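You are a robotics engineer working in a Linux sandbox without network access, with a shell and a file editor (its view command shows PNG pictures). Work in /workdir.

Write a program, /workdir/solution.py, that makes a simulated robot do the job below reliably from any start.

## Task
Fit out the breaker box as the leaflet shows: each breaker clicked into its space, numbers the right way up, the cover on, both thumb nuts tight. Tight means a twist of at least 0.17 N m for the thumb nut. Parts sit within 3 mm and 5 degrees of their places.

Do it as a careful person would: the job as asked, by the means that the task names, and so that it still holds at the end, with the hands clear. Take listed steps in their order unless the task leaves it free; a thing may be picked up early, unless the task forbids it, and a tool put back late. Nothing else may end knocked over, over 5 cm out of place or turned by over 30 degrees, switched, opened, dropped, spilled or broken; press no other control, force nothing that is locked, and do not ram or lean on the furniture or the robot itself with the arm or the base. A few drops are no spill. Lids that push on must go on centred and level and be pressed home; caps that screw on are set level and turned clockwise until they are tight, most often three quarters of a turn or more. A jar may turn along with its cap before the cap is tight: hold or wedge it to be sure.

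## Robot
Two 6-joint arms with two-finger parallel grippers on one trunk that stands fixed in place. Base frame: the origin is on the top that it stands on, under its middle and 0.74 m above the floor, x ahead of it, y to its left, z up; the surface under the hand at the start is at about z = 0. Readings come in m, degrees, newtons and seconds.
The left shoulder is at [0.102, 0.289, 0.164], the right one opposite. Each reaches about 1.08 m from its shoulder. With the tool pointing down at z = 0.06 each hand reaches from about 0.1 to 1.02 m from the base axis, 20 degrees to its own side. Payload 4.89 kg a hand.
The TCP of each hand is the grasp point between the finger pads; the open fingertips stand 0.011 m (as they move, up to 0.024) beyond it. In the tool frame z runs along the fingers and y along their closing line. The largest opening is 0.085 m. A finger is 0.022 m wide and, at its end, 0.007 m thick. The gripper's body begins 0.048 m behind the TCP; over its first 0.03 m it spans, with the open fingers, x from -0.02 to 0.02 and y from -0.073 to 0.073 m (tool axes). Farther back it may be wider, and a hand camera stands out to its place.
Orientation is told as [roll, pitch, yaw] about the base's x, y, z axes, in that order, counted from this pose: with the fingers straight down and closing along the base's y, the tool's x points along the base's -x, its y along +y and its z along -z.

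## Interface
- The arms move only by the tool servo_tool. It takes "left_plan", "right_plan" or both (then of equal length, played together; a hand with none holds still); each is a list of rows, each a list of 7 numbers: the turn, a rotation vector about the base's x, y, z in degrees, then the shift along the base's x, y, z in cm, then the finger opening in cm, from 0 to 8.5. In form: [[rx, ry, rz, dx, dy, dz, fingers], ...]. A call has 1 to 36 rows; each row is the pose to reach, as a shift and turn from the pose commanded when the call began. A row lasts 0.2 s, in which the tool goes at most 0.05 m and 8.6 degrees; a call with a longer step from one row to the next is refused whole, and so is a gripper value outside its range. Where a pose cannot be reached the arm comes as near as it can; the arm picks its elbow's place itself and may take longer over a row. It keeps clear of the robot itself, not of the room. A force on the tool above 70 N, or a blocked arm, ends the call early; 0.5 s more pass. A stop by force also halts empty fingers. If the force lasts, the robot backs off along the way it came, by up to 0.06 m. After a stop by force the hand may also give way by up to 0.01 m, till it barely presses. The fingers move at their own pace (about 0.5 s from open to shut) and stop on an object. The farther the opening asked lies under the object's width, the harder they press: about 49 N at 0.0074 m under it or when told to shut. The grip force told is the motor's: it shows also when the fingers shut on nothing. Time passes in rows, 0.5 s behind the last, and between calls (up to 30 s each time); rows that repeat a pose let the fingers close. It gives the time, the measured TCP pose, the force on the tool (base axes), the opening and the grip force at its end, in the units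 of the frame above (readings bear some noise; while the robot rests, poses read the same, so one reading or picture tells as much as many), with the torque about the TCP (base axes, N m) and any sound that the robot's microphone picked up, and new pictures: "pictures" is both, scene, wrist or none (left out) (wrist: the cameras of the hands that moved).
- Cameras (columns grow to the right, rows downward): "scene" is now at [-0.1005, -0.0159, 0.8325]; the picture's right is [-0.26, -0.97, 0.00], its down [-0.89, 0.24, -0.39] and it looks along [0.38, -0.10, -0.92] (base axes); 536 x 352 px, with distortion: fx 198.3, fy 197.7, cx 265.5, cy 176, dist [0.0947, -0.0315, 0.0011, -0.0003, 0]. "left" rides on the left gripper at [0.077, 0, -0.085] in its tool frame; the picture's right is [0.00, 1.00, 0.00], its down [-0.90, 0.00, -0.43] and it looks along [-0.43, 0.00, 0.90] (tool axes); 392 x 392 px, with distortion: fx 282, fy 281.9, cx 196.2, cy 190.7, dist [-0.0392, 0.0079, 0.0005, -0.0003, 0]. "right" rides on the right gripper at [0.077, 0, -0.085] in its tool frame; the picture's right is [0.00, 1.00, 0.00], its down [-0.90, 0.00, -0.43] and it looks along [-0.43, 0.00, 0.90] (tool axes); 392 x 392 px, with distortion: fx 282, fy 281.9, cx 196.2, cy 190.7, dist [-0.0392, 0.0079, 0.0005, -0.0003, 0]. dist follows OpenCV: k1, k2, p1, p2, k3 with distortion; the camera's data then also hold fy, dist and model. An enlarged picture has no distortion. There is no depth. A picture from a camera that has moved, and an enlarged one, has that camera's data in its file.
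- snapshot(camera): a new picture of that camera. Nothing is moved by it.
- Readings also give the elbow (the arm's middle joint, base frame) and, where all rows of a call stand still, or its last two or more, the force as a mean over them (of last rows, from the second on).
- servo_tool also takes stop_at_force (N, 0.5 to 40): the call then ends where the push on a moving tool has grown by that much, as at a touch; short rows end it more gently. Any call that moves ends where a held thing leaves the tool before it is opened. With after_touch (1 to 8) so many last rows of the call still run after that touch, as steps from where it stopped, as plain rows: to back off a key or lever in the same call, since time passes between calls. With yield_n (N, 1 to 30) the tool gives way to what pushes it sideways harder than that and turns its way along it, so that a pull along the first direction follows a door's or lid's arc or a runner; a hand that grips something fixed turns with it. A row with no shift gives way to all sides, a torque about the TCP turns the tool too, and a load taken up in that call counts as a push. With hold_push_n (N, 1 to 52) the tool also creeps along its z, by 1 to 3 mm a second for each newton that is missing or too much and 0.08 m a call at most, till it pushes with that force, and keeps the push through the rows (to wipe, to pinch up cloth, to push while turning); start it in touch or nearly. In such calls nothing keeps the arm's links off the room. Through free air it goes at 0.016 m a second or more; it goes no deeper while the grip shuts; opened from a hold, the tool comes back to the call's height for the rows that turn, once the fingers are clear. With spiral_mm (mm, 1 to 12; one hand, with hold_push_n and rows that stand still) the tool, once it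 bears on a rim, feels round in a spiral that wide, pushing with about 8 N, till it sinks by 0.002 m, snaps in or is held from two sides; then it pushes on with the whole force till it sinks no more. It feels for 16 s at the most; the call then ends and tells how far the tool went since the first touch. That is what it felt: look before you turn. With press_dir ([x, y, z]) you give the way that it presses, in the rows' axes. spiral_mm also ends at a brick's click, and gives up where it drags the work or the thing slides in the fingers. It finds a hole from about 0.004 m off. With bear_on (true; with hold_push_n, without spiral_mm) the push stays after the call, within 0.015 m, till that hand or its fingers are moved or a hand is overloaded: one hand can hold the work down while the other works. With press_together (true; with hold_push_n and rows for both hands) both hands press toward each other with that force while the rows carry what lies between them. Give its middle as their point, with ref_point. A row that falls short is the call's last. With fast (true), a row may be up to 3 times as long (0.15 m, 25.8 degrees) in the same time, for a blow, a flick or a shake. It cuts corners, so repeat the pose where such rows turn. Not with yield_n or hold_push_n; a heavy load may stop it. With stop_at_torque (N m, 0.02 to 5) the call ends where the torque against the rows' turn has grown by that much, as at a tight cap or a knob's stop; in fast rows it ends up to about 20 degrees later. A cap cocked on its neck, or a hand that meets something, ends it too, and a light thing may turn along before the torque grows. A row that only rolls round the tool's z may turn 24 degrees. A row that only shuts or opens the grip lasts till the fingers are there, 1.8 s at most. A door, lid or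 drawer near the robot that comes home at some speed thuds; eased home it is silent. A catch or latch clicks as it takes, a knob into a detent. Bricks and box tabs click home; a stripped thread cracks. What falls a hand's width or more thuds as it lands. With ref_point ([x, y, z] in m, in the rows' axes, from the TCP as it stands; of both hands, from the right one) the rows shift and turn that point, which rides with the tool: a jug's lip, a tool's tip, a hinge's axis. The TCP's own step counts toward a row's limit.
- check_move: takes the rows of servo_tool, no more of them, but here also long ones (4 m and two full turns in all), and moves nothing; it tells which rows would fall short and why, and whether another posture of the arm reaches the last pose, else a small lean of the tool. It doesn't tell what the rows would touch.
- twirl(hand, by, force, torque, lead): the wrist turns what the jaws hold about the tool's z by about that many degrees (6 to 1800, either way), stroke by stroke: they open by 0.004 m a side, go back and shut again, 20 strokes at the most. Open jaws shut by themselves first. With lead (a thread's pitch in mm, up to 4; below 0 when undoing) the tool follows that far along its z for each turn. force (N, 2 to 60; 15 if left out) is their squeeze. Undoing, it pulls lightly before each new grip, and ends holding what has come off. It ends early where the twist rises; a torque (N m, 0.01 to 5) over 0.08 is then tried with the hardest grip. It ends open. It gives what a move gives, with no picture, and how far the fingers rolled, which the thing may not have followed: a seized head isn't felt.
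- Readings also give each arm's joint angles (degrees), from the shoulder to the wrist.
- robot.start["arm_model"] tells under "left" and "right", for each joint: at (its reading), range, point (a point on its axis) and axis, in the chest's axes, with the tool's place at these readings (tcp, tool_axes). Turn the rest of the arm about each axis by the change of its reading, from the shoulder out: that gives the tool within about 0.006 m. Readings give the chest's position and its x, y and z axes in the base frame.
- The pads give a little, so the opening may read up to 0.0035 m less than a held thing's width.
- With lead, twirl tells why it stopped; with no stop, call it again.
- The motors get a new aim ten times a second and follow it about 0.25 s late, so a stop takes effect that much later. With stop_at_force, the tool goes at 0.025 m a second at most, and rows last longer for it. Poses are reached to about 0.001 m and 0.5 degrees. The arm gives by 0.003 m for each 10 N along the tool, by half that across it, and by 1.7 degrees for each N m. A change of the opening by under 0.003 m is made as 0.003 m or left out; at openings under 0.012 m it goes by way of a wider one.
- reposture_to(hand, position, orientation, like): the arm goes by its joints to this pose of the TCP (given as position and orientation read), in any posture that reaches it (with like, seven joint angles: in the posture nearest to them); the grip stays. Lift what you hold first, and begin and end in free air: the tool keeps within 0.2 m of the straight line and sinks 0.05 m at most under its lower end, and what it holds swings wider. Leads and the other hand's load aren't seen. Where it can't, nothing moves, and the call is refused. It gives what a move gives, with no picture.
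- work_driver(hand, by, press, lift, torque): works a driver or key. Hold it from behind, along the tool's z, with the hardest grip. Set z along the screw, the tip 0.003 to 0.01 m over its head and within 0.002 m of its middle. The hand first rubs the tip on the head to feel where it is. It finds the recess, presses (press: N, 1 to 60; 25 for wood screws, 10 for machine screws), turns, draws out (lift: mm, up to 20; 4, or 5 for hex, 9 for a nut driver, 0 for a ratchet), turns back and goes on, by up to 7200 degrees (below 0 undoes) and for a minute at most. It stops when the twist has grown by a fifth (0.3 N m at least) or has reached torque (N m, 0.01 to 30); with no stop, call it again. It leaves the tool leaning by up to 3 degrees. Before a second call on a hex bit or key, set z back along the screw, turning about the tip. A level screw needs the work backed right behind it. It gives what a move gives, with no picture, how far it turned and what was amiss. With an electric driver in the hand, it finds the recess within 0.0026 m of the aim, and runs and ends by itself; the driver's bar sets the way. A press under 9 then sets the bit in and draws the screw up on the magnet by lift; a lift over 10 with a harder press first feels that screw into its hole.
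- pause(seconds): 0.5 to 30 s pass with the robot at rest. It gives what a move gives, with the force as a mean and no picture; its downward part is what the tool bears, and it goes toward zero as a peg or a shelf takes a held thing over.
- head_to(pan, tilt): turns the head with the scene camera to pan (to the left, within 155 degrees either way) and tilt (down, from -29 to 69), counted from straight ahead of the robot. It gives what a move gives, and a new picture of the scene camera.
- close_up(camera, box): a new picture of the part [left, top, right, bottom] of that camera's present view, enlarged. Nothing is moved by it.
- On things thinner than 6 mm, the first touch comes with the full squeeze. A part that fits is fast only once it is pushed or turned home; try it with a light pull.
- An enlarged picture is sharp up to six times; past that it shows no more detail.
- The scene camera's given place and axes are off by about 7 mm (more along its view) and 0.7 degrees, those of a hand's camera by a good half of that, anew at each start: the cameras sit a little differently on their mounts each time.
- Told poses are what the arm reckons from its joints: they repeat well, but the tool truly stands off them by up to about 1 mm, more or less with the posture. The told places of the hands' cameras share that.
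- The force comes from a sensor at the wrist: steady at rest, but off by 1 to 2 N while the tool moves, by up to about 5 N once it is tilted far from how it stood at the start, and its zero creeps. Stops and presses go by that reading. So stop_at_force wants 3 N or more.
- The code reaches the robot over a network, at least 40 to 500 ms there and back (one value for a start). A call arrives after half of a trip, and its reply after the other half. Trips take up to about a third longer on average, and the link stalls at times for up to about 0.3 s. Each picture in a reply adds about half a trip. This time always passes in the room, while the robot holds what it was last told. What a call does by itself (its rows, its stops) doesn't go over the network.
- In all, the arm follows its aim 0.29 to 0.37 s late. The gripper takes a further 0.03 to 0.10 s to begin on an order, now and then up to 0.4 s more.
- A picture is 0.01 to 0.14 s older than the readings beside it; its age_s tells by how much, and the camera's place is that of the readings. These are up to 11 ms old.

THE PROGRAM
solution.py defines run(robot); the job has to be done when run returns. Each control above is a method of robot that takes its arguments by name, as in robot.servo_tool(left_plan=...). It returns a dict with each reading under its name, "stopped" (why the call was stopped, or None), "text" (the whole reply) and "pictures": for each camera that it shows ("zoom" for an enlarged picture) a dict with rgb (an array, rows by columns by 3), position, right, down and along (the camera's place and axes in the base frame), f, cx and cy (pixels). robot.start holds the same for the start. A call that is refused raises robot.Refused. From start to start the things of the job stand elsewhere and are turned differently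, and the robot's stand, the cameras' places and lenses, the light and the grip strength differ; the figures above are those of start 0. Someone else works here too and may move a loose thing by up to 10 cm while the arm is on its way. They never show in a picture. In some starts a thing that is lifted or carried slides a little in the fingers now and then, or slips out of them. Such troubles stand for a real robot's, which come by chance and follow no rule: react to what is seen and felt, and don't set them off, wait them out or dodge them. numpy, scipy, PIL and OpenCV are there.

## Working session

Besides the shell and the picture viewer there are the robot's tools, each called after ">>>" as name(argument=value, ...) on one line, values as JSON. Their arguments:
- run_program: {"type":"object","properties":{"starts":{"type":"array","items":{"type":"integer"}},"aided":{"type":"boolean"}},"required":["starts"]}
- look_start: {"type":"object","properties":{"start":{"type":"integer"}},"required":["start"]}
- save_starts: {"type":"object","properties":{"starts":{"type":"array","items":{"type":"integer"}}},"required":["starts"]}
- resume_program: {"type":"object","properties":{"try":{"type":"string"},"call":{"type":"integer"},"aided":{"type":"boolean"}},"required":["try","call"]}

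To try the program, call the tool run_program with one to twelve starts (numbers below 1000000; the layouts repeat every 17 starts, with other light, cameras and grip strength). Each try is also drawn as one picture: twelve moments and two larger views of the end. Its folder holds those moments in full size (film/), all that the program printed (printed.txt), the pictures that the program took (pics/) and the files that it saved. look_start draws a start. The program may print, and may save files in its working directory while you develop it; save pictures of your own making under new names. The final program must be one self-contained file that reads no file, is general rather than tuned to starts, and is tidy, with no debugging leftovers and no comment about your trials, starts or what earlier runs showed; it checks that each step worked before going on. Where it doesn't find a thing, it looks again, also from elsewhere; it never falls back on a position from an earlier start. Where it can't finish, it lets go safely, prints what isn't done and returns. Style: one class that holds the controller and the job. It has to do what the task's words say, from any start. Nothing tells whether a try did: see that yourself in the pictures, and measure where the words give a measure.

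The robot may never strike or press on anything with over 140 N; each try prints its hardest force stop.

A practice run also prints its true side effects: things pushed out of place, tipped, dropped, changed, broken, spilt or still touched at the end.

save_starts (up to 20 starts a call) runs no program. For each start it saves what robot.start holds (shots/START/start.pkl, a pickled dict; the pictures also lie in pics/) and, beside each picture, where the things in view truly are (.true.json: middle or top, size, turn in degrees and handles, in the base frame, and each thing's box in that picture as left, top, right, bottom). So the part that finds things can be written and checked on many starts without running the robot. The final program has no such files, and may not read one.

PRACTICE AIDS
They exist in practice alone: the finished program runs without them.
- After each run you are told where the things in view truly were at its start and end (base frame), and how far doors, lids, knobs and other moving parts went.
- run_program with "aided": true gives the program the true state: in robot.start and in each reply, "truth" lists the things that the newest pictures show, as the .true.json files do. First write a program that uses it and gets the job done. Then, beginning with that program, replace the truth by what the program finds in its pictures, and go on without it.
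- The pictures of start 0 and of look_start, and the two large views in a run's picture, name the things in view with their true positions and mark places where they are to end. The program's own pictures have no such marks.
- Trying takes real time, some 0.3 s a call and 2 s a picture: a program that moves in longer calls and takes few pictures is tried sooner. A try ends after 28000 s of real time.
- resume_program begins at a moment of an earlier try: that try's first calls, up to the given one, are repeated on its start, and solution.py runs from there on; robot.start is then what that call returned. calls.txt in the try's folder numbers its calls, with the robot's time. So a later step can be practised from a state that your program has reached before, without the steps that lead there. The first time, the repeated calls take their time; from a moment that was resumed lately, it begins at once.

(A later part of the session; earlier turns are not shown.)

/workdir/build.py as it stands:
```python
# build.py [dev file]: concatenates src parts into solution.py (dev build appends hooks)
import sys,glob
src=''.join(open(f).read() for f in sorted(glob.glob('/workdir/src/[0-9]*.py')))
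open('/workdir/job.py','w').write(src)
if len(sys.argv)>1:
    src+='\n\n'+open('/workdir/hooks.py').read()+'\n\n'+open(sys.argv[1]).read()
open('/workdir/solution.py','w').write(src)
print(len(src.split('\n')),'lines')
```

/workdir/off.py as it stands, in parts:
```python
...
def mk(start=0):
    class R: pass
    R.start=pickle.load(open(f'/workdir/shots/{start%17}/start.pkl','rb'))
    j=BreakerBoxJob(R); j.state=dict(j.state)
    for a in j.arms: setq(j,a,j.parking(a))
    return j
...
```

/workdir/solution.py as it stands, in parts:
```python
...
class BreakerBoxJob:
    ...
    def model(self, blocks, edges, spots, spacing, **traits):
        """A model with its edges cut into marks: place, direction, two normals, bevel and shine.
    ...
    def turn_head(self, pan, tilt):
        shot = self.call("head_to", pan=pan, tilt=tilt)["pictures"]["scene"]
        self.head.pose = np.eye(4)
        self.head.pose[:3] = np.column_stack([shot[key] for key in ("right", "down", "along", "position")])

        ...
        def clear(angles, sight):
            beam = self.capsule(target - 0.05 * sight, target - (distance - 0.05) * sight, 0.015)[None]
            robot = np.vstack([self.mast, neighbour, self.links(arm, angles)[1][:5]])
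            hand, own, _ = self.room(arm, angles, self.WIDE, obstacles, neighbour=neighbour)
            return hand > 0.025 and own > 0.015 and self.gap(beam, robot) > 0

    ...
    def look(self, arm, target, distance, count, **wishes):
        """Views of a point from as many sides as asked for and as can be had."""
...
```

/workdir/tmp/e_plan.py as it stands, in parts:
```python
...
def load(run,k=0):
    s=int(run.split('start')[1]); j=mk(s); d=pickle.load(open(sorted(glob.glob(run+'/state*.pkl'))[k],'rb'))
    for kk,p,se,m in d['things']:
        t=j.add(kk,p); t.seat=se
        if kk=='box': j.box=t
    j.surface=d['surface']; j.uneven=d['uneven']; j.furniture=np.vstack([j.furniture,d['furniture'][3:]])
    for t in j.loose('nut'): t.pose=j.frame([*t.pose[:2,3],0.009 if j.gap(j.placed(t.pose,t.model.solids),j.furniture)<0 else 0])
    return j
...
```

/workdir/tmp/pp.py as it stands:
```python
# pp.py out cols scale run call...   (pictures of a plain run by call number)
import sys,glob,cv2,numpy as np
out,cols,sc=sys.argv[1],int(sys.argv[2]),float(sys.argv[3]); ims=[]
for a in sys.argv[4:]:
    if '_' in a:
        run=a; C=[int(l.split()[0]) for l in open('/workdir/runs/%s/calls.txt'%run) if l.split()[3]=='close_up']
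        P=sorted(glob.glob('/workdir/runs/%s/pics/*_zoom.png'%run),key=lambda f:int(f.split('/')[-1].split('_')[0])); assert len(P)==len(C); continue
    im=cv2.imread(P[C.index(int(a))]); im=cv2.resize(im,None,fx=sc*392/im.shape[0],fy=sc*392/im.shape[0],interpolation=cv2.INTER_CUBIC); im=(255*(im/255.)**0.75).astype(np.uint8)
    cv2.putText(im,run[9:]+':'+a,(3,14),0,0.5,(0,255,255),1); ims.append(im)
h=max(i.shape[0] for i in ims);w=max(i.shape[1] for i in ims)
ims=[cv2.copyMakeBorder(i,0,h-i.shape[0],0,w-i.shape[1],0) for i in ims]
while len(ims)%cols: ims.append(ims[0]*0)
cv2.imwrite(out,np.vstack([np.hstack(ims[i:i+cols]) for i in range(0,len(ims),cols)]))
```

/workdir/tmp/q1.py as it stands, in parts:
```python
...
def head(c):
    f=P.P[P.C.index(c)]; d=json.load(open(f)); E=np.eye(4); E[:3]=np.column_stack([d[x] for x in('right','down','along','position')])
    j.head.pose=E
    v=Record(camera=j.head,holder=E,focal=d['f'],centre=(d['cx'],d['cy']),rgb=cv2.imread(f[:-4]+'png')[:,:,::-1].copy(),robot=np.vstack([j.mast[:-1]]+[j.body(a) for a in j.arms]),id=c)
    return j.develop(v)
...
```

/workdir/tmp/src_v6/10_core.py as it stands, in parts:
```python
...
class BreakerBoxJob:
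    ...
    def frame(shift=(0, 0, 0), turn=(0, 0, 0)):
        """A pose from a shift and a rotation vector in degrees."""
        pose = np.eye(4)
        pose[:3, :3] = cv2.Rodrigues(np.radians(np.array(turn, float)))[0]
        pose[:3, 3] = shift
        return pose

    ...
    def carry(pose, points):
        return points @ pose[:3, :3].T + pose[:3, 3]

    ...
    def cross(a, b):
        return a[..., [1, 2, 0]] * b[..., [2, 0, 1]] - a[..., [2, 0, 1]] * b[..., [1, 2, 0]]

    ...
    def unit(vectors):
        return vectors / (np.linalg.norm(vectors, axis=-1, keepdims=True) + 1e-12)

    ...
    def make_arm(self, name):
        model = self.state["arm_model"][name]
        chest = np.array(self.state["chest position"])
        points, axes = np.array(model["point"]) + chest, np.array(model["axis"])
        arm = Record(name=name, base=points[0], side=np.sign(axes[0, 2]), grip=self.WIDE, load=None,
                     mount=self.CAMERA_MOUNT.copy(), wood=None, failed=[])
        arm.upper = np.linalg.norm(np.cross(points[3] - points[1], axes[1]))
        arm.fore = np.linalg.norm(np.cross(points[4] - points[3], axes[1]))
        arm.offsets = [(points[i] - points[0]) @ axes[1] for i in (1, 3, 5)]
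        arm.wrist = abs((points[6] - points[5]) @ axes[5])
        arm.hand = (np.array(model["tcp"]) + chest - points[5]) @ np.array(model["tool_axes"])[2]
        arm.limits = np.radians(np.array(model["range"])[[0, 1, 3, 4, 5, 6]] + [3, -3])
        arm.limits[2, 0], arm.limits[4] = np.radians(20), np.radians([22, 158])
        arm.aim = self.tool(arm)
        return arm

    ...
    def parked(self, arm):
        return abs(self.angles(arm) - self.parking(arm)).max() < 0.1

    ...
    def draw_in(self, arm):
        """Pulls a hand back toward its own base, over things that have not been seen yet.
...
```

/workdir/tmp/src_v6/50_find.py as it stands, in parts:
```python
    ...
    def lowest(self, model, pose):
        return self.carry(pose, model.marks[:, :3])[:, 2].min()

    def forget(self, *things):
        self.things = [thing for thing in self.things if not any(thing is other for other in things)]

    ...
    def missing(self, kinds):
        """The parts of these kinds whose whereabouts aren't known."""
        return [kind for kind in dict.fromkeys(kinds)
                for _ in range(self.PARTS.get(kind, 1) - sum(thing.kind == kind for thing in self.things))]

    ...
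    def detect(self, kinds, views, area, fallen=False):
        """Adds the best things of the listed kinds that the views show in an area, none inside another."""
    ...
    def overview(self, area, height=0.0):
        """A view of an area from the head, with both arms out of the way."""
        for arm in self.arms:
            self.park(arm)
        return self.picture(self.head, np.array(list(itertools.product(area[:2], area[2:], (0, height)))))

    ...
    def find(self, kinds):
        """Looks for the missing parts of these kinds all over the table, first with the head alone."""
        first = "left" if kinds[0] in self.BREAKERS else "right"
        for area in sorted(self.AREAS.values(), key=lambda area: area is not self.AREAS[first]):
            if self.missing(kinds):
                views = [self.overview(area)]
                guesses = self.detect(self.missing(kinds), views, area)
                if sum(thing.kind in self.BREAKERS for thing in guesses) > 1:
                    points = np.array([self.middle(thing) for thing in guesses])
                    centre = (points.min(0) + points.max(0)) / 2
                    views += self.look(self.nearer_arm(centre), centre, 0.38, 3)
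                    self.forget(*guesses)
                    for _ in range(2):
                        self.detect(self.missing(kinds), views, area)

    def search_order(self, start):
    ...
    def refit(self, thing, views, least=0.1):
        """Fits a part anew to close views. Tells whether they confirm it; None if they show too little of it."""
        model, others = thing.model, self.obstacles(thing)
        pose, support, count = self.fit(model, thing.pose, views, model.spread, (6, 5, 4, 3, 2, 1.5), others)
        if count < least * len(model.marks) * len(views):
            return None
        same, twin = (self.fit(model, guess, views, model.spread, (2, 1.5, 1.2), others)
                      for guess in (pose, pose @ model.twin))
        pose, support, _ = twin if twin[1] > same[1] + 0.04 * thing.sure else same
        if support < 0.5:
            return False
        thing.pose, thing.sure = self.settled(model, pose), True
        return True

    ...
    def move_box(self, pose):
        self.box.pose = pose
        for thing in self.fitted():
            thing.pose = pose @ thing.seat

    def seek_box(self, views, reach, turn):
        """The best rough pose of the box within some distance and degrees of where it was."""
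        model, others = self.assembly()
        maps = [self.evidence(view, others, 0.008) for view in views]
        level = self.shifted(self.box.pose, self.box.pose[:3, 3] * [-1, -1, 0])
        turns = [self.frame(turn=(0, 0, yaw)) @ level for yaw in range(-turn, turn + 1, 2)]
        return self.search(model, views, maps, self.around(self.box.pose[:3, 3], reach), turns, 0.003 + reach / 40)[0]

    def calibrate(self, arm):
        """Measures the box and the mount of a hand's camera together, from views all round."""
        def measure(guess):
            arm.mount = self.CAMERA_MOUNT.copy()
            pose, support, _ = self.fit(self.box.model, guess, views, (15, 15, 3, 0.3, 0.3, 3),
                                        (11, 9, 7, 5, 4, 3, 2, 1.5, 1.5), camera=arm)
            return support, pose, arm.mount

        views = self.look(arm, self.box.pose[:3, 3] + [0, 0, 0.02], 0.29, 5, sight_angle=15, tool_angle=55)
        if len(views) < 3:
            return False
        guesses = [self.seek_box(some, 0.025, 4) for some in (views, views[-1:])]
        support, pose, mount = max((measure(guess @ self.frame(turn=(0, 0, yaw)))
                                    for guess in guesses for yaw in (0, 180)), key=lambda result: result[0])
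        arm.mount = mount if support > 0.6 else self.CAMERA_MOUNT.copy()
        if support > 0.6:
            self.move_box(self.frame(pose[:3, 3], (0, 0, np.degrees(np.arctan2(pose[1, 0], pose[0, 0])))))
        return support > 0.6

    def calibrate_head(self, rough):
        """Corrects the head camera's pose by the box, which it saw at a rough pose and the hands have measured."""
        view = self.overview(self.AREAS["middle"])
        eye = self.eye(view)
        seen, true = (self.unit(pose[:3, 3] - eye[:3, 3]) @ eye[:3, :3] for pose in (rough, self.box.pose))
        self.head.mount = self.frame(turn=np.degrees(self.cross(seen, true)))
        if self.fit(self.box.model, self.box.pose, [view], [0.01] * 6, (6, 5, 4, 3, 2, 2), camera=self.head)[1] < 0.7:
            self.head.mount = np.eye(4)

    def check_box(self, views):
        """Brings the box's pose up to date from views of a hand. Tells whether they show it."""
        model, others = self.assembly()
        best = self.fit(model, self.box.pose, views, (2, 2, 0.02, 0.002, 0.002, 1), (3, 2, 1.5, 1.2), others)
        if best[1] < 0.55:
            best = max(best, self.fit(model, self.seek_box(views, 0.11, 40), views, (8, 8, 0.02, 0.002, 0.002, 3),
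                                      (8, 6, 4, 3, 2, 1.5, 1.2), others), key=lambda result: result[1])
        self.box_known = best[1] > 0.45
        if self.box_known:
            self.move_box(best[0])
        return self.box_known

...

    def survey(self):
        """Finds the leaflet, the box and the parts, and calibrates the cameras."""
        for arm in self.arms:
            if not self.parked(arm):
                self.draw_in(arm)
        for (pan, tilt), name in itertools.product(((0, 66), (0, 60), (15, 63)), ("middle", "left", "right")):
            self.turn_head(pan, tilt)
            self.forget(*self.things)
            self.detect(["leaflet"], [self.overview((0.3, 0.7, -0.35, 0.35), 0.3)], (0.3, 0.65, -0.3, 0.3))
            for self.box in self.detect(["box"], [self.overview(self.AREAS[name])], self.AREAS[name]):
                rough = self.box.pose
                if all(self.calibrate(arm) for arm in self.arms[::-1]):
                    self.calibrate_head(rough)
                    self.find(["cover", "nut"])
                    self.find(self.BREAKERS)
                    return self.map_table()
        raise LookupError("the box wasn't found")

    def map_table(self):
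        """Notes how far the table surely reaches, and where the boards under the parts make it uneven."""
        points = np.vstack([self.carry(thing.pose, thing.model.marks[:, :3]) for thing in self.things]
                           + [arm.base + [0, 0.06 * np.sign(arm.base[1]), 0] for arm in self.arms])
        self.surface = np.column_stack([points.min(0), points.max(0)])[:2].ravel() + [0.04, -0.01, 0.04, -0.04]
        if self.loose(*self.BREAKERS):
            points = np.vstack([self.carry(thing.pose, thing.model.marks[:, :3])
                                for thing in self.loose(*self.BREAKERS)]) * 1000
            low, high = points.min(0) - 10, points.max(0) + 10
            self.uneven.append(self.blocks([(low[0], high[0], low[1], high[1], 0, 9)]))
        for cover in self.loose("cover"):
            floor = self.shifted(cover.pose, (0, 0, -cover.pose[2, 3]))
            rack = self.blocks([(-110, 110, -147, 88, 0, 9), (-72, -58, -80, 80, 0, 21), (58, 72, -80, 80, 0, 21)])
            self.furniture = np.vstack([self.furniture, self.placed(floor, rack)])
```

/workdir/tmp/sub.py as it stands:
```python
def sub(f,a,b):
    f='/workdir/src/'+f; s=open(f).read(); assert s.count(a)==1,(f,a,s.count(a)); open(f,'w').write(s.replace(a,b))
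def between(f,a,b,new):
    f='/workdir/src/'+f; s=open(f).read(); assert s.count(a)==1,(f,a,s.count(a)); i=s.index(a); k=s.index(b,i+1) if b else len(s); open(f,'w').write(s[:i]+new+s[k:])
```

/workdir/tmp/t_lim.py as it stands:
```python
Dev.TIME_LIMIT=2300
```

View /workdir/runs/030_start308/film.png

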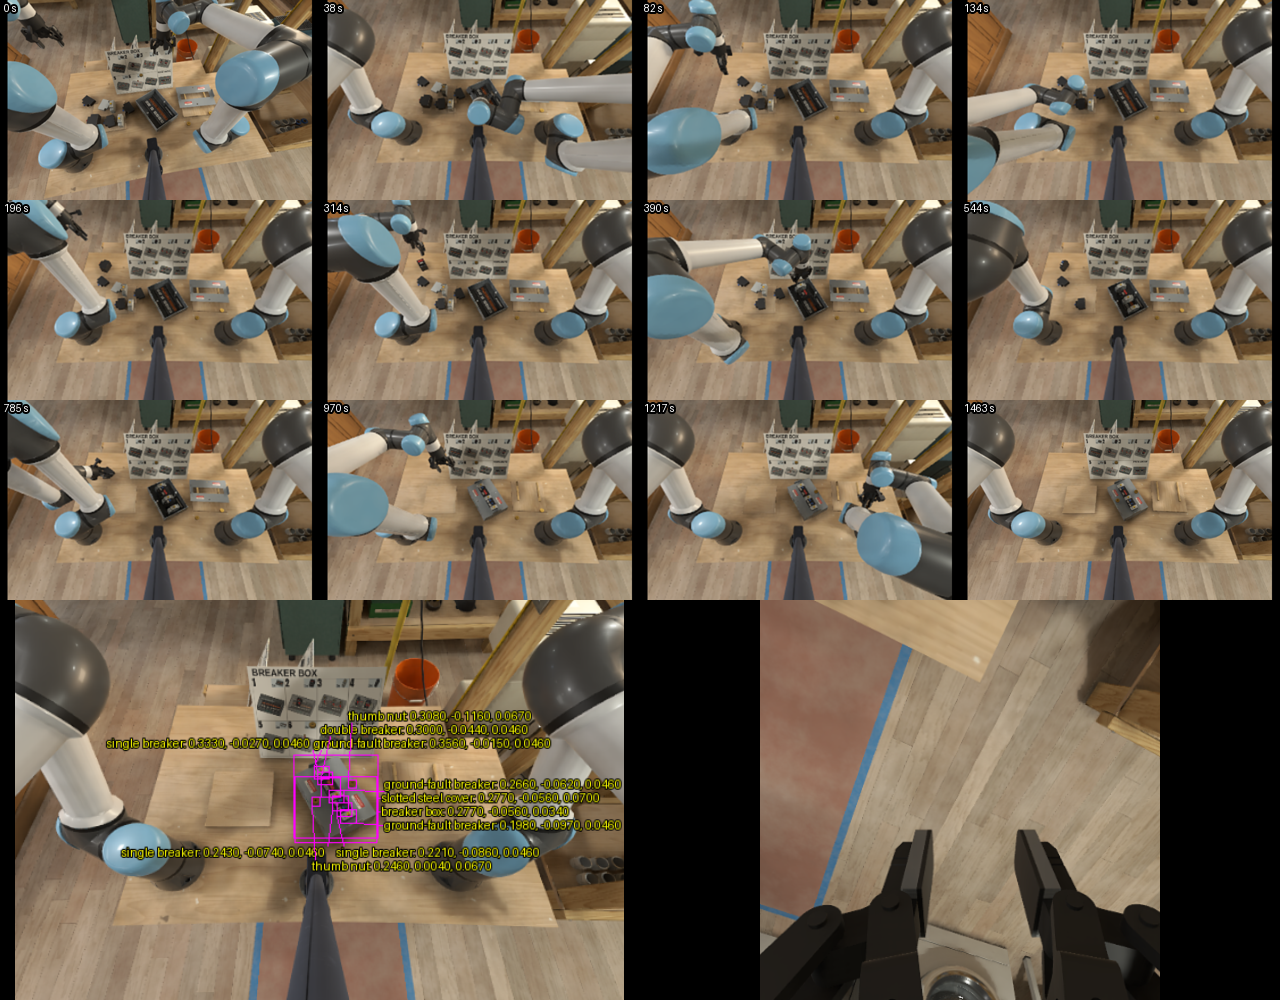

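```bash
cd /workdir/tmp; cat sub.py; cat > ed50.py <<'E'
from sub import *
f='../src/50_find.py'
between(f,'    def calibrate(self, arm):','    def check_box(self, views):','''    def calibrate(self, arm):
        """Measures the box and the mount of a hand's camera together, from views all round."""
        def measure(guesses, mount):
            results = []
            for guess, yaw in itertools.product(guesses, (0, 180)):
                arm.mount = mount
                pose, support, _ = self.fit(self.box.model, guess @ self.frame(turn=(0, 0, yaw)), views,
                                            (15, 15, 3, 0.3, 0.3, 3), (11, 9, 7, 5, 4, 3, 2, 1.5, 1.5), camera=arm)
                results.append((support, pose, arm.mount))
            return max(results, key=lambda result: result[0])

        views = self.look(arm, self.box.pose[:3, 3] + [0, 0, 0.02], 0.29, 5, sight_angle=15, tool_angle=55)
        if len(views) < 3:
            return False
        guesses = [self.seek_box(some, 0.025, 4) for some in (views, *([view] for view in views))]
        _, pose, mount = measure(guesses, self.CAMERA_MOUNT)
        support, pose, mount = measure([pose], mount)
        arm.mount = mount if support > 0.6 else self.CAMERA_MOUNT
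        if support > 0.6:
            self.move_box(self.frame(pose[:3, 3], (0, 0, np.degrees(np.arctan2(pose[1, 0], pose[0, 0])))))
        return support > 0.6

    def calibrate_head(self, views):
        """Measures the head camera's mount by the box, which the hands have measured. Tells whether it went well."""
        self.head.mount, results = np.eye(4), []
        eye, rough = self.eye(views[-1]), self.seek_box(views, 0.045, 4)
        seen, true = (self.unit(pose[:3, 3] - eye[:3, 3]) @ eye[:3, :3] for pose in (rough, self.box.pose))
        for turn in itertools.product(np.linspace(-0.8, 0.8, 5), np.linspace(-0.8, 0.8, 5), [0]):
            self.head.mount = self.frame(turn=np.degrees(self.cross(seen, true)) + turn)
            _, support, _ = self.fit(self.box.model, self.box.pose, views, [0.01] * 6, (7, 6, 5, 4, 3, 2, 2),
                                     camera=self.head)
            results.append((support, self.head.mount))
        support, mount = max(results, key=lambda result: result[0])
        self.head.mount = mount if support > 0.68 else np.eye(4)
        return support > 0.68

''')
between(f,'    def survey(self):','    def map_table(self):','''    def find_leaflet(self):
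        """Notes where the leaflet stands, so that the arms keep clear of it."""
        known = [thing for thing in self.things if thing.kind == "leaflet"]
        self.forget(*known)
        if not self.detect(["leaflet"], [self.overview((0.3, 0.7, -0.35, 0.35), 0.3)], (0.3, 0.65, -0.3, 0.3)):
            self.things += known

    def survey(self):
        """Finds the leaflet, the box and the parts, and calibrates the cameras."""
        for arm in self.arms:
            if not self.parked(arm):
                self.draw_in(arm)
        for (pan, tilt), name in itertools.product(((0, 66), (0, 60), (15, 63)), ("middle", "left", "right")):
            self.turn_head(pan, tilt)
            self.forget(*self.things)
            self.find_leaflet()
            view = self.overview(self.AREAS[name])
            for self.box in self.detect(["box"], [view], self.AREAS[name]):
                if (all(self.calibrate(arm) for arm in self.arms[::-1])
                        and self.calibrate_head([view, self.overview(self.AREAS[name])])):
                    self.find_leaflet()
                    self.find(["cover", "nut"])
                    self.find(self.BREAKERS)
                    return self.map_table()
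        raise LookupError("the box wasn't found")

''')
sub(f,'''        pose, support, _ = twin if twin[1] > same[1] + 0.04 * thing.sure else same
''','''        old, new = (share + 25 * min(0.0, self.lowest(model, guess) + 0.002) for guess, share, _ in (same, twin))
        pose, support, _ = twin if new > old + 0.04 * (thing.sure and thing.kind in self.BREAKERS) else same
''')
sub(f,'''        """Fits a part anew to close views. Tells whether they confirm it; None if they show too little of it."""
''','''        """Fits a part anew to close views. Tells whether they confirm it; None if they show too little of it.

        It may be the other way round, above all if it would else reach down into the table.
        """
''')
sub(f,'''                    for _ in range(2):
                        self.detect(self.missing(kinds), views, area)
''','''                    for some in (views, views, views[1:] or views):
                        self.detect(self.missing(kinds), some, area)
''')
sub('../src/10_core.py','mount=self.CAMERA_MOUNT.copy(), wood','mount=self.CAMERA_MOUNT, wood')
E
python ed50.py; cd ..; python build.py; cat > tmp/t_say.py <<'E'
def run(robot):
    print(robot.start["text"][:1500])
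E
cp tmp/t_say.py solution.py
cat > tmp/q5.py <<'E'
from off import *
import itertools,os
for run in sorted(glob.glob('runs/0[23]*_start*'))[::-1]:
    if not os.path.exists(run+'/v013.pkl') or int(run[5:8])<21: continue
    D=[pickle.load(open(f'{run}/v{i:03d}.pkl','rb')) for i in range(1,17) if os.path.exists(f'{run}/v{i:03d}.pkl')]
    cams=[d['camera'] for d in D]
    if cams[:13]!=['scene','scene']+['right']*5+['left']*5+['scene']: print(run,cams); continue
    j=mk(int(run.split('start')[1])); V=[view(j,run,i+1) for i in range(13)]; j.head.pose=V[0].holder
    t=time.process_time()
    j.overview=lambda *a: V[0]; j.find_leaflet(); l0=j.things[0].pose
    j.box=j.detect(['box'],[V[1]],j.AREAS['middle'])[0]; out=[]
    fit=j.fit; S=[]
    def f(*a,**k): r=fit(*a,**k); S.append(r[1]); return r
    j.fit=f
    for arm,vs in ((j.arms[1],V[2:7]),(j.arms[0],V[7:12])):
        S.clear(); j.look=lambda *a,**k: vs; ok=j.calibrate(arm); out.append('%s %d/%d %.2f/%.2f'%(ok,sum(s>max(S)-0.03 for s in S[:-2]),len(S)-2,*S[-2:]))
    S.clear(); ok=j.calibrate_head([V[1],V[12]]); out.append('head %s %d %.2f'%(ok,sum(s>max(S)-0.03 for s in S),max(S)))
    j.find_leaflet(); l1=[x for x in j.things if x.kind=='leaflet'][0]
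    T=[np.array(x['centre']) for x in V[0].truth or [] if x['name']=='leaflet']
    e=(lambda p: np.round(1000*(j.carry(p,l1.model.middle)-T[0]))) if T else (lambda p: np.round(1000*p[:3,3]))
    print(run[5:],out,'leaflet',e(l0),e(l1.pose),'cpu %.0f'%(time.process_time()-t),flush=True)
E
PYTHONPATH=$PYTHONPATH:/workdir/tmp OMP_NUM_THREADS=1 nohup python tmp/q5.py > tmp/q5.txt 2>&1 &
```

```text
def sub(f,a,b):
    f='/workdir/src/'+f; s=open(f).read(); assert s.count(a)==1,(f,a,s.count(a)); open(f,'w').write(s.replace(a,b))
def between(f,a,b,new):
    f='/workdir/src/'+f; s=open(f).read(); assert s.count(a)==1,(f,a,s.count(a)); i=s.index(a); k=s.index(b,i+1) if b else len(s); open(f,'w').write(s[:i]+new+s[k:])
1858 lines
```

>>> resume_program(try="030_start308", call=411)

```text
start 308: the program ran to its end; ended at 884 s after 0 calls; force stops 1, the hardest at 70 N; side effects: none; picture: runs/032_start308/film.png
truly, at the start (base frame, m): breaker box middle [0.278, -0.056, 0.034], turned -153.0 degrees; slotted steel cover middle [0.342, -0.345, 0.036], turned -92.0 degrees; ground-fault breaker middle [0.23, 0.18, 0.044], turned -90.0 degrees; single breaker middle [0.413, 0.404, 0.012], turned -73.0 degrees; double breaker middle [0.255, 0.348, 0.034], turned 90.0 degrees; ground-fault breaker middle [0.362, 0.281, 0.021], turned -72.0 degrees; single breaker middle [0.316, 0.138, 0.019], turned -90.0 degrees; single breaker middle [0.24, 0.255, 0.021], turned 106.0 degrees; ground-fault breaker middle [0.34, 0.231, 0.044], turned -90.0 degrees; thumb nut middle [0.15, -0.249, 0.008], turned 6.0 degrees; thumb nut middle [0.198, -0.41, 0.017], turned 160.0 degrees; leaflet middle [0.546, 0.0, 0.133], turned -90.0 degrees; cover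 board middle [0.312, -0.344, 0.012], turned -92.0 degrees
truly, at the end (base frame, m): breaker box middle [0.278, -0.056, 0.034], turned -153.0 degrees; slotted steel cover middle [0.342, -0.345, 0.036], turned -92.0 degrees; single breaker middle [0.222, -0.085, 0.046], turned -153.0 degrees; ground-fault breaker middle [0.199, -0.097, 0.046], turned -152.0 degrees; thumb nut middle [0.15, -0.249, 0.008], turned 6.0 degrees; thumb nut middle [0.198, -0.41, 0.017], turned 160.0 degrees; cover board middle [0.312, -0.344, 0.012], turned -92.0 degrees; leaflet middle [0.546, 0.0, 0.133], turned -90.0 degrees; breaker board middle [0.285, 0.26, 0.005], turned -90.0 degrees
time_s: 884.2
left_position: [0.2219, -0.0853, 0.0808]
left_orientation: [0.2, -0.2, 27.1]
left_wrist_force: [-0.9, -1.2, 0.6]
left_mean force: [-0.85, -1.11, 0.4]
left_torque: [0.15, -0.13, 0.02]
left_opening: 0.0521
left_finger_force: 0.1
left_joint angles: [57.7, 15.4, 0.0, 114.3, 129.6, 90.2, 84.8]
left_elbow: [0.114, 0.3211, 0.5741]
right_position: [-0.1533, -0.6669, 0.2664]
right_orientation: [0.0, 0.0, -155.0]
right_wrist_force: [-0.2, -0.5, -0.1]
right_mean force: [-0.27, -0.46, 0.02]
right_torque: [0.07, -0.03, 0.0]
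right_opening: 0.084
right_finger_force: 0.0
right_joint angles: [-155.1, -27.0, 0.0, 122.0, 95.0, 90.0, -0.1]
right_elbow: [0.2381, -0.345, 0.543]
left joints allow a turn about the tool's z of: [260.0, -90.0]
chest position: [0.0, -0.0001, 0.164]
chest axes: [[1.0, 0.0, 0.0], [0.0, 1.0, 0.0], [0.0, 0.0, 1.0]]
head pan, tilt: [0.1, 65.9]
stops so far: 1, the hardest at 70 N
```

```bash
cd /workdir; cat tmp/q5.txt; echo 'def run(robot):
    print([l for l in robot.start["text"].splitlines() if "stop" in l or "heard" in l], robot.start["time_s"])' > solution.py
```

```text
031_start310 ['True 6/12 0.91/0.73', 'True 2/12 0.89/0.71', 'head True 6 0.94'] leaflet [478. -44.   5.] [468. -53.   5.] cpu 14
028_start223 ['True 6/12 0.85/0.69', 'True 6/12 0.86/0.68', 'head True 7 0.93'] leaflet [482.   1.   5.] [459.   1.   5.] cpu 13
028_start222 ['True 6/12 0.90/0.72', 'True 6/12 0.85/0.70', 'head True 6 0.93'] leaflet [447.  -0.   5.] [465.   1.   5.] cpu 13
028_start221 ['True 6/12 0.85/0.69', 'True 6/12 0.91/0.73', 'head True 9 0.94'] leaflet [ 408. -111.    5.] [420. -99.   5.] cpu 13
028_start220 ['True 6/12 0.95/0.76', 'True 6/12 0.92/0.73', 'head True 7 0.91'] leaflet [461. -59.   5.] [470. -50.   5.] cpu 13
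028_start219 ['True 6/12 0.91/0.71', 'True 6/12 0.88/0.69', 'head True 6 0.87'] leaflet [459.  55.   5.] [455.  52.   5.] cpu 14
028_start218 ['True 6/12 0.73/0.61', 'True 6/12 0.91/0.72', 'head True 6 0.94'] leaflet [471.  50.   5.] [473.  50.   5.] cpu 17
028_start217 ['True 6/12 0.86/0.67', 'True 6/12 0.91/0.73', 'head True 3 0.95'] leaflet [457. -46.   5.] [472. -51.   5.] cpu 13
028_start216 ['True 6/12 0.88/0.70', 'True 6/12 0.89/0.71', 'head True 7 0.95'] leaflet [436. -49.   5.] [448. -52.   5.] cpu 13
028_start215 ['True 6/12 0.88/0.69', 'True 6/12 0.91/0.73', 'head True 8 0.91'] leaflet [467. -49.   5.] [469. -50.   5.] cpu 17
028_start214 ['True 6/12 0.90/0.71', 'True 6/12 0.91/0.72', 'head True 7 0.94'] leaflet [468. -56.   5.] [472. -50.   5.] cpu 16
028_start213 ['True 4/12 0.89/0.73', 'True 4/12 0.91/0.73', 'head True 7 0.93'] leaflet [464. -81.   5.] [457. -69.   5.] cpu 14
028_start212 ['True 6/12 0.92/0.75', 'True 4/12 0.92/0.73', 'head True 4 0.93'] leaflet [412. -95.   5.] [ 413. -100.    5.] cpu 13
022_start50 ['True 6/12 0.87/0.73', 'True 6/12 0.90/0.72', 'head True 4 0.91'] leaflet [455. -52.   5.] [465. -53.   5.] cpu 13
022_start49 ['True 4/12 0.89/0.69', 'True 6/12 0.91/0.73', 'head True 3 0.88'] leaflet [469.  55.   5.] [455.  52.   5.] cpu 16
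022_start48 ['True 6/12 0.86/0.69', 'True 6/12 0.79/0.63', 'head True 8 0.96'] leaflet [466.  60.   5.] [467.  48.   5.] cpu 18
022_start47 ['True 6/12 0.88/0.70', 'True 5/12 0.88/0.70', 'head True 4 0.95'] leaflet [474. -44.   5.] [472. -49.   5.] cpu 18
022_start44 ['True 6/12 0.91/0.72', 'True 6/12 0.89/0.70', 'head True 6 0.95'] leaflet [460. -59.   5.] [467. -52.   5.] cpu 19
022_start42 ['True 6/12 0.92/0.74', 'True 6/12 0.94/0.76', 'head True 5 0.97'] leaflet [ 412. -102.    5.] [422. -99.   5.] cpu 19
022_start41 ['True 6/12 0.92/0.75', 'True 6/12 0.87/0.70', 'head True 6 0.95'] leaflet [470.  15.   5.] [455.  15.   5.] cpu 18
022_start40 ['True 6/12 0.95/0.77', 'True 6/12 0.92/0.72', 'head True 4 0.95'] leaflet [463. -42.   5.] [471. -50.   5.] cpu 18
022_start39 ['True 6/12 0.88/0.72', 'True 6/12 0.91/0.74', 'head True 7 0.85'] leaflet [469. -44.   5.] [469. -47.   5.] cpu 18
022_start38 ['True 6/12 0.87/0.71', 'True 6/12 0.89/0.73', 'head True 8 0.93'] leaflet [467. -55.   5.] [464. -50.   5.] cpu 18
022_start37 ['True 6/12 0.89/0.69', 'True 6/12 0.91/0.72', 'head True 5 0.87'] leaflet [464. -40.   5.] [469. -47.   5.] cpu 19
022_start35 ['True 6/12 0.88/0.70', 'True 6/12 0.90/0.71', 'head True 5 0.91'] leaflet [453.   1.   5.] [464.  -0.   5.] cpu 18
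021_start33 ['True 6/12 0.81/0.68', 'True 6/12 0.92/0.74', 'head True 5 0.91'] leaflet [463. -58.   5.] [464. -51.   5.] cpu 16
021_start32 ['True 6/12 0.88/0.68', 'True 6/12 0.79/0.64', 'head True 3 0.87'] leaflet [453.  55.   5.] [454.  53.   5.] cpu 17
021_start31 ['True 6/12 0.80/0.63', 'True 5/12 0.81/0.65', 'head True 8 0.95'] leaflet [462.  57.   5.] [472.  50.   5.] cpu 15
runs/021_start30 ['scene', 'scene', 'right', 'right', 'right', 'right', 'right', 'scene', 'scene', 'right', 'right', 'right', 'right', 'right', 'left', 'left']
021_start29 ['True 6/12 0.83/0.66', 'True 6/12 0.87/0.69', 'head True 8 0.93'] leaflet [462. -57.   5.] [449. -54.   5.] cpu 13
021_start28 ['True 6/12 0.90/0.72', 'True 6/12 0.88/0.70', 'head True 7 0.92'] leaflet [468. -51.   5.] [471. -49.   5.] cpu 13
021_start25 ['True 6/12 0.93/0.74', 'True 6/12 0.93/0.74', 'head True 6 0.99'] leaflet [ 415. -102.    5.] [413. -98.   5.] cpu 15
021_start23 ['True 6/12 0.89/0.71', 'True 6/12 0.90/0.69', 'head True 5 0.94'] leaflet [466. -67.   5.] [472. -50.   5.] cpu 17
021_start22 ['True 6/12 0.93/0.74', 'True 4/12 0.91/0.74', 'head True 6 0.90'] leaflet [468. -54.   5.] [471. -49.   5.] cpu 13
021_start20 ['True 4/12 0.81/0.67', 'True 6/12 0.92/0.73', 'head True 7 0.93'] leaflet [454. -54.   5.] [464. -48.   5.] cpu 13
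021_start19 ['True 6/12 0.89/0.70', 'True 4/12 0.85/0.67', 'head True 6 0.94'] leaflet [438.   4.   5.] [460.  -1.   5.] cpu 13
021_start17 ['True 6/12 0.81/0.68', 'True 5/12 0.84/0.68', 'head True 6 0.94'] leaflet [402. -89.   5.] [ 413. -101.    5.] cpu 14
```

>>> resume_program(try="030_start308", call=103)

```text
start 308: the program ran to its end; ended at 247 s after 0 calls; force stops 1, the hardest at 70 N; side effects: none; picture: runs/033_start308/film.png
truly, at the start (base frame, m): breaker box middle [0.278, -0.056, 0.034], turned -153.0 degrees; slotted steel cover middle [0.342, -0.345, 0.036], turned -92.0 degrees; ground-fault breaker middle [0.23, 0.18, 0.044], turned -90.0 degrees; single breaker middle [0.413, 0.404, 0.012], turned -73.0 degrees; double breaker middle [0.255, 0.348, 0.034], turned 90.0 degrees; ground-fault breaker middle [0.362, 0.281, 0.021], turned -72.0 degrees; single breaker middle [0.316, 0.138, 0.019], turned -90.0 degrees; single breaker middle [0.24, 0.255, 0.021], turned 106.0 degrees; ground-fault breaker middle [0.34, 0.231, 0.044], turned -90.0 degrees; thumb nut middle [0.15, -0.249, 0.008], turned 6.0 degrees; thumb nut middle [0.198, -0.41, 0.017], turned 160.0 degrees; leaflet middle [0.546, 0.0, 0.133], turned -90.0 degrees; cover board middle [0.312, -0.344, 0.012], turned -92.0 degrees
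truly, at the end (base frame, m): breaker box middle [0.278, -0.056, 0.034], turned -153.0 degrees; slotted steel cover middle [0.342, -0.345, 0.036], turned -92.0 degrees; ground-fault breaker middle [0.23, 0.18, 0.044], turned -90.0 degrees; single breaker middle [0.413, 0.404, 0.012], turned -73.0 degrees; double breaker middle [0.548, 0.404, 0.025], turned 79.0 degrees; ground-fault breaker middle [0.362, 0.281, 0.021], turned -75.0 degrees; single breaker middle [0.316, 0.138, 0.019], turned -90.0 degrees; single breaker middle [0.24, 0.255, 0.021], turned -91.0 degrees; ground-fault breaker middle [0.34, 0.231, 0.044], turned -90.0 degrees; thumb nut middle [0.15, -0.249, 0.008], turned 6.0 degrees; thumb nut middle [0.198, -0.41, 0.017], turned 160.0 degrees
['stops so far: 1, the hardest at 70 N'] 247.3
```

>>> resume_program(try="030_start308", call=75)

```text
start 308: the program ran to its end; ended at 172 s after 0 calls; force stops 1, the hardest at 70 N; side effects: sub breaker2 is still touched; picture: runs/034_start308/film.png
truly, at the start (base frame, m): breaker box middle [0.278, -0.056, 0.034], turned -153.0 degrees; slotted steel cover middle [0.342, -0.345, 0.036], turned -92.0 degrees; ground-fault breaker middle [0.23, 0.18, 0.044], turned -90.0 degrees; single breaker middle [0.413, 0.404, 0.012], turned -73.0 degrees; double breaker middle [0.255, 0.348, 0.034], turned 90.0 degrees; ground-fault breaker middle [0.362, 0.281, 0.021], turned -72.0 degrees; single breaker middle [0.316, 0.138, 0.019], turned -90.0 degrees; single breaker middle [0.24, 0.255, 0.021], turned 106.0 degrees; ground-fault breaker middle [0.34, 0.231, 0.044], turned -90.0 degrees; thumb nut middle [0.15, -0.249, 0.008], turned 6.0 degrees; thumb nut middle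 [0.198, -0.41, 0.017], turned 160.0 degrees; leaflet middle [0.546, 0.0, 0.133], turned -90.0 degrees; cover board middle [0.312, -0.344, 0.012], turned -92.0 degrees
truly, at the end (base frame, m): breaker box middle [0.278, -0.056, 0.034], turned -153.0 degrees; slotted steel cover middle [0.342, -0.345, 0.036], turned -92.0 degrees; ground-fault breaker middle [0.23, 0.18, 0.044], turned -90.0 degrees; single breaker middle [0.413, 0.404, 0.012], turned -73.0 degrees; double breaker middle [0.55, 0.404, 0.025], turned 94.0 degrees; ground-fault breaker middle [0.362, 0.281, 0.021], turned -75.0 degrees; single breaker middle [0.316, 0.138, 0.019], turned -90.0 degrees; single breaker middle [0.24, 0.255, 0.021], turned -91.0 degrees; ground-fault breaker middle [0.34, 0.231, 0.044], turned -90.0 degrees; thumb nut middle [0.15, -0.249, 0.008], turned 6.0 degrees; thumb nut middle [0.198, -0.41, 0.017], turned 160.0 degrees; breaker board middle [0.285, 0.26, 0.005], turned -90.0 degrees; leaflet middle [0.546, 0.0, 0.133], turned -90.0 degrees; leaflet middle [0.92, 0.281, -0.147], turned -180.0 degrees
['stops so far: 1, the hardest at 70 N', 'stopped in row 10 (left hand): the force on the tool passed its limit at 70 N (the readings are from after the stop); the commanded pose is now the measured one'] 172.4
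```

```bash
cd /workdir; python tmp/pp.py tmp/a.png 5 1.0 030_start308 49 52 56 63 69 72 82 88 93 96
```

```text
(no output)
```

View /workdir/tmp/a.png

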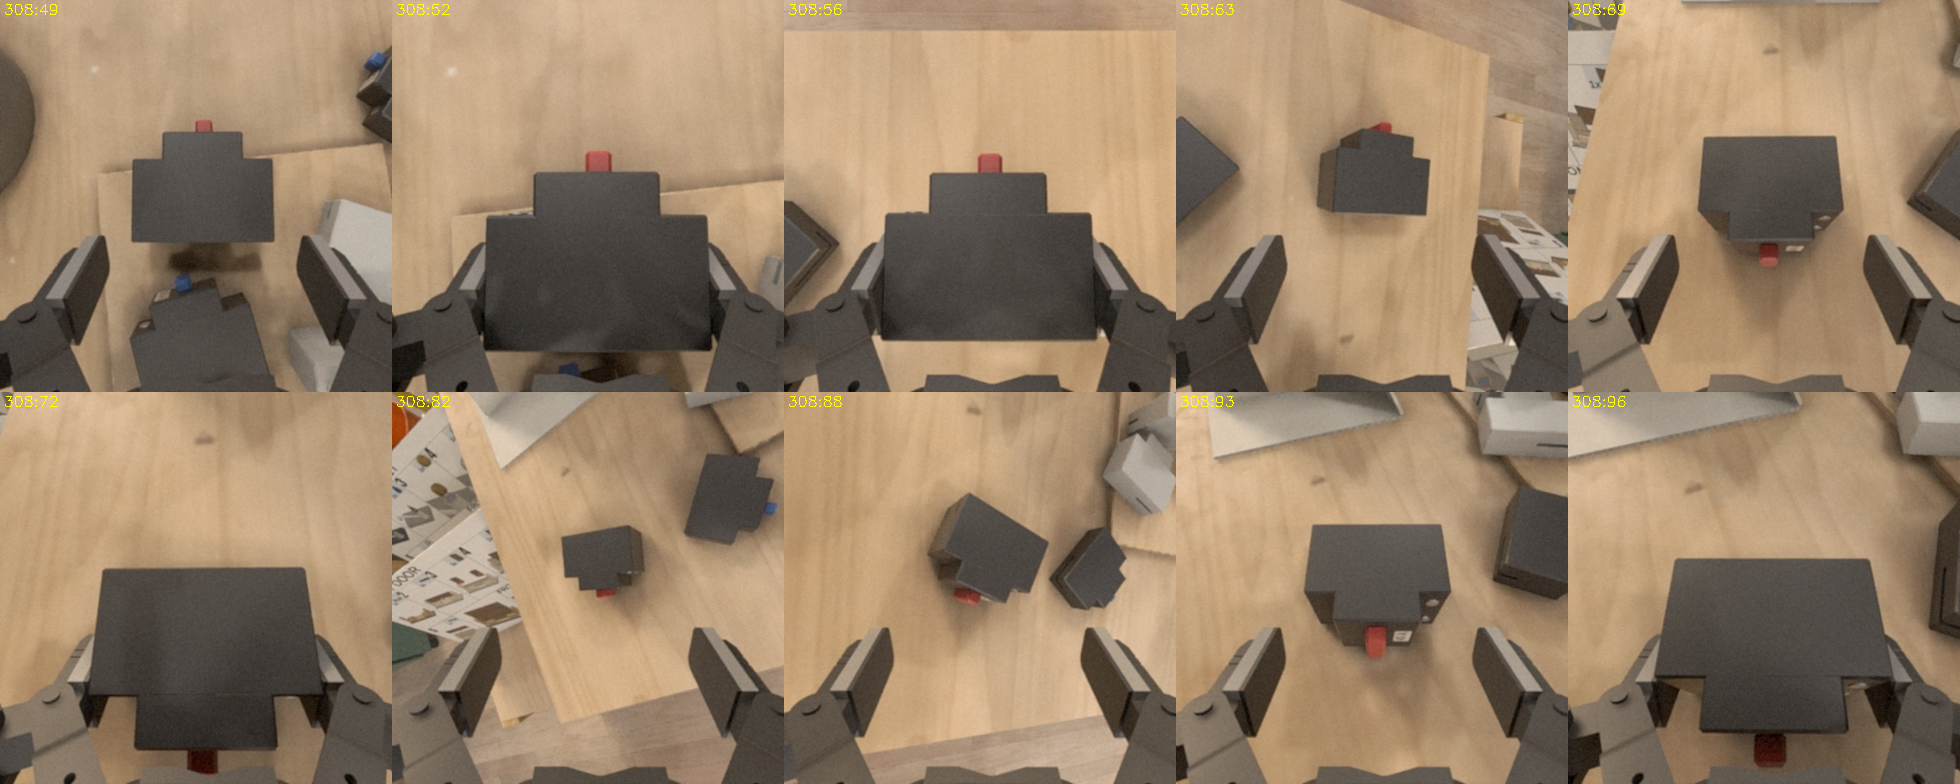

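```bash
cd /workdir; cp -r src tmp/src_v7; python build.py tmp/t_lim.py
```

```text
1978 lines
```

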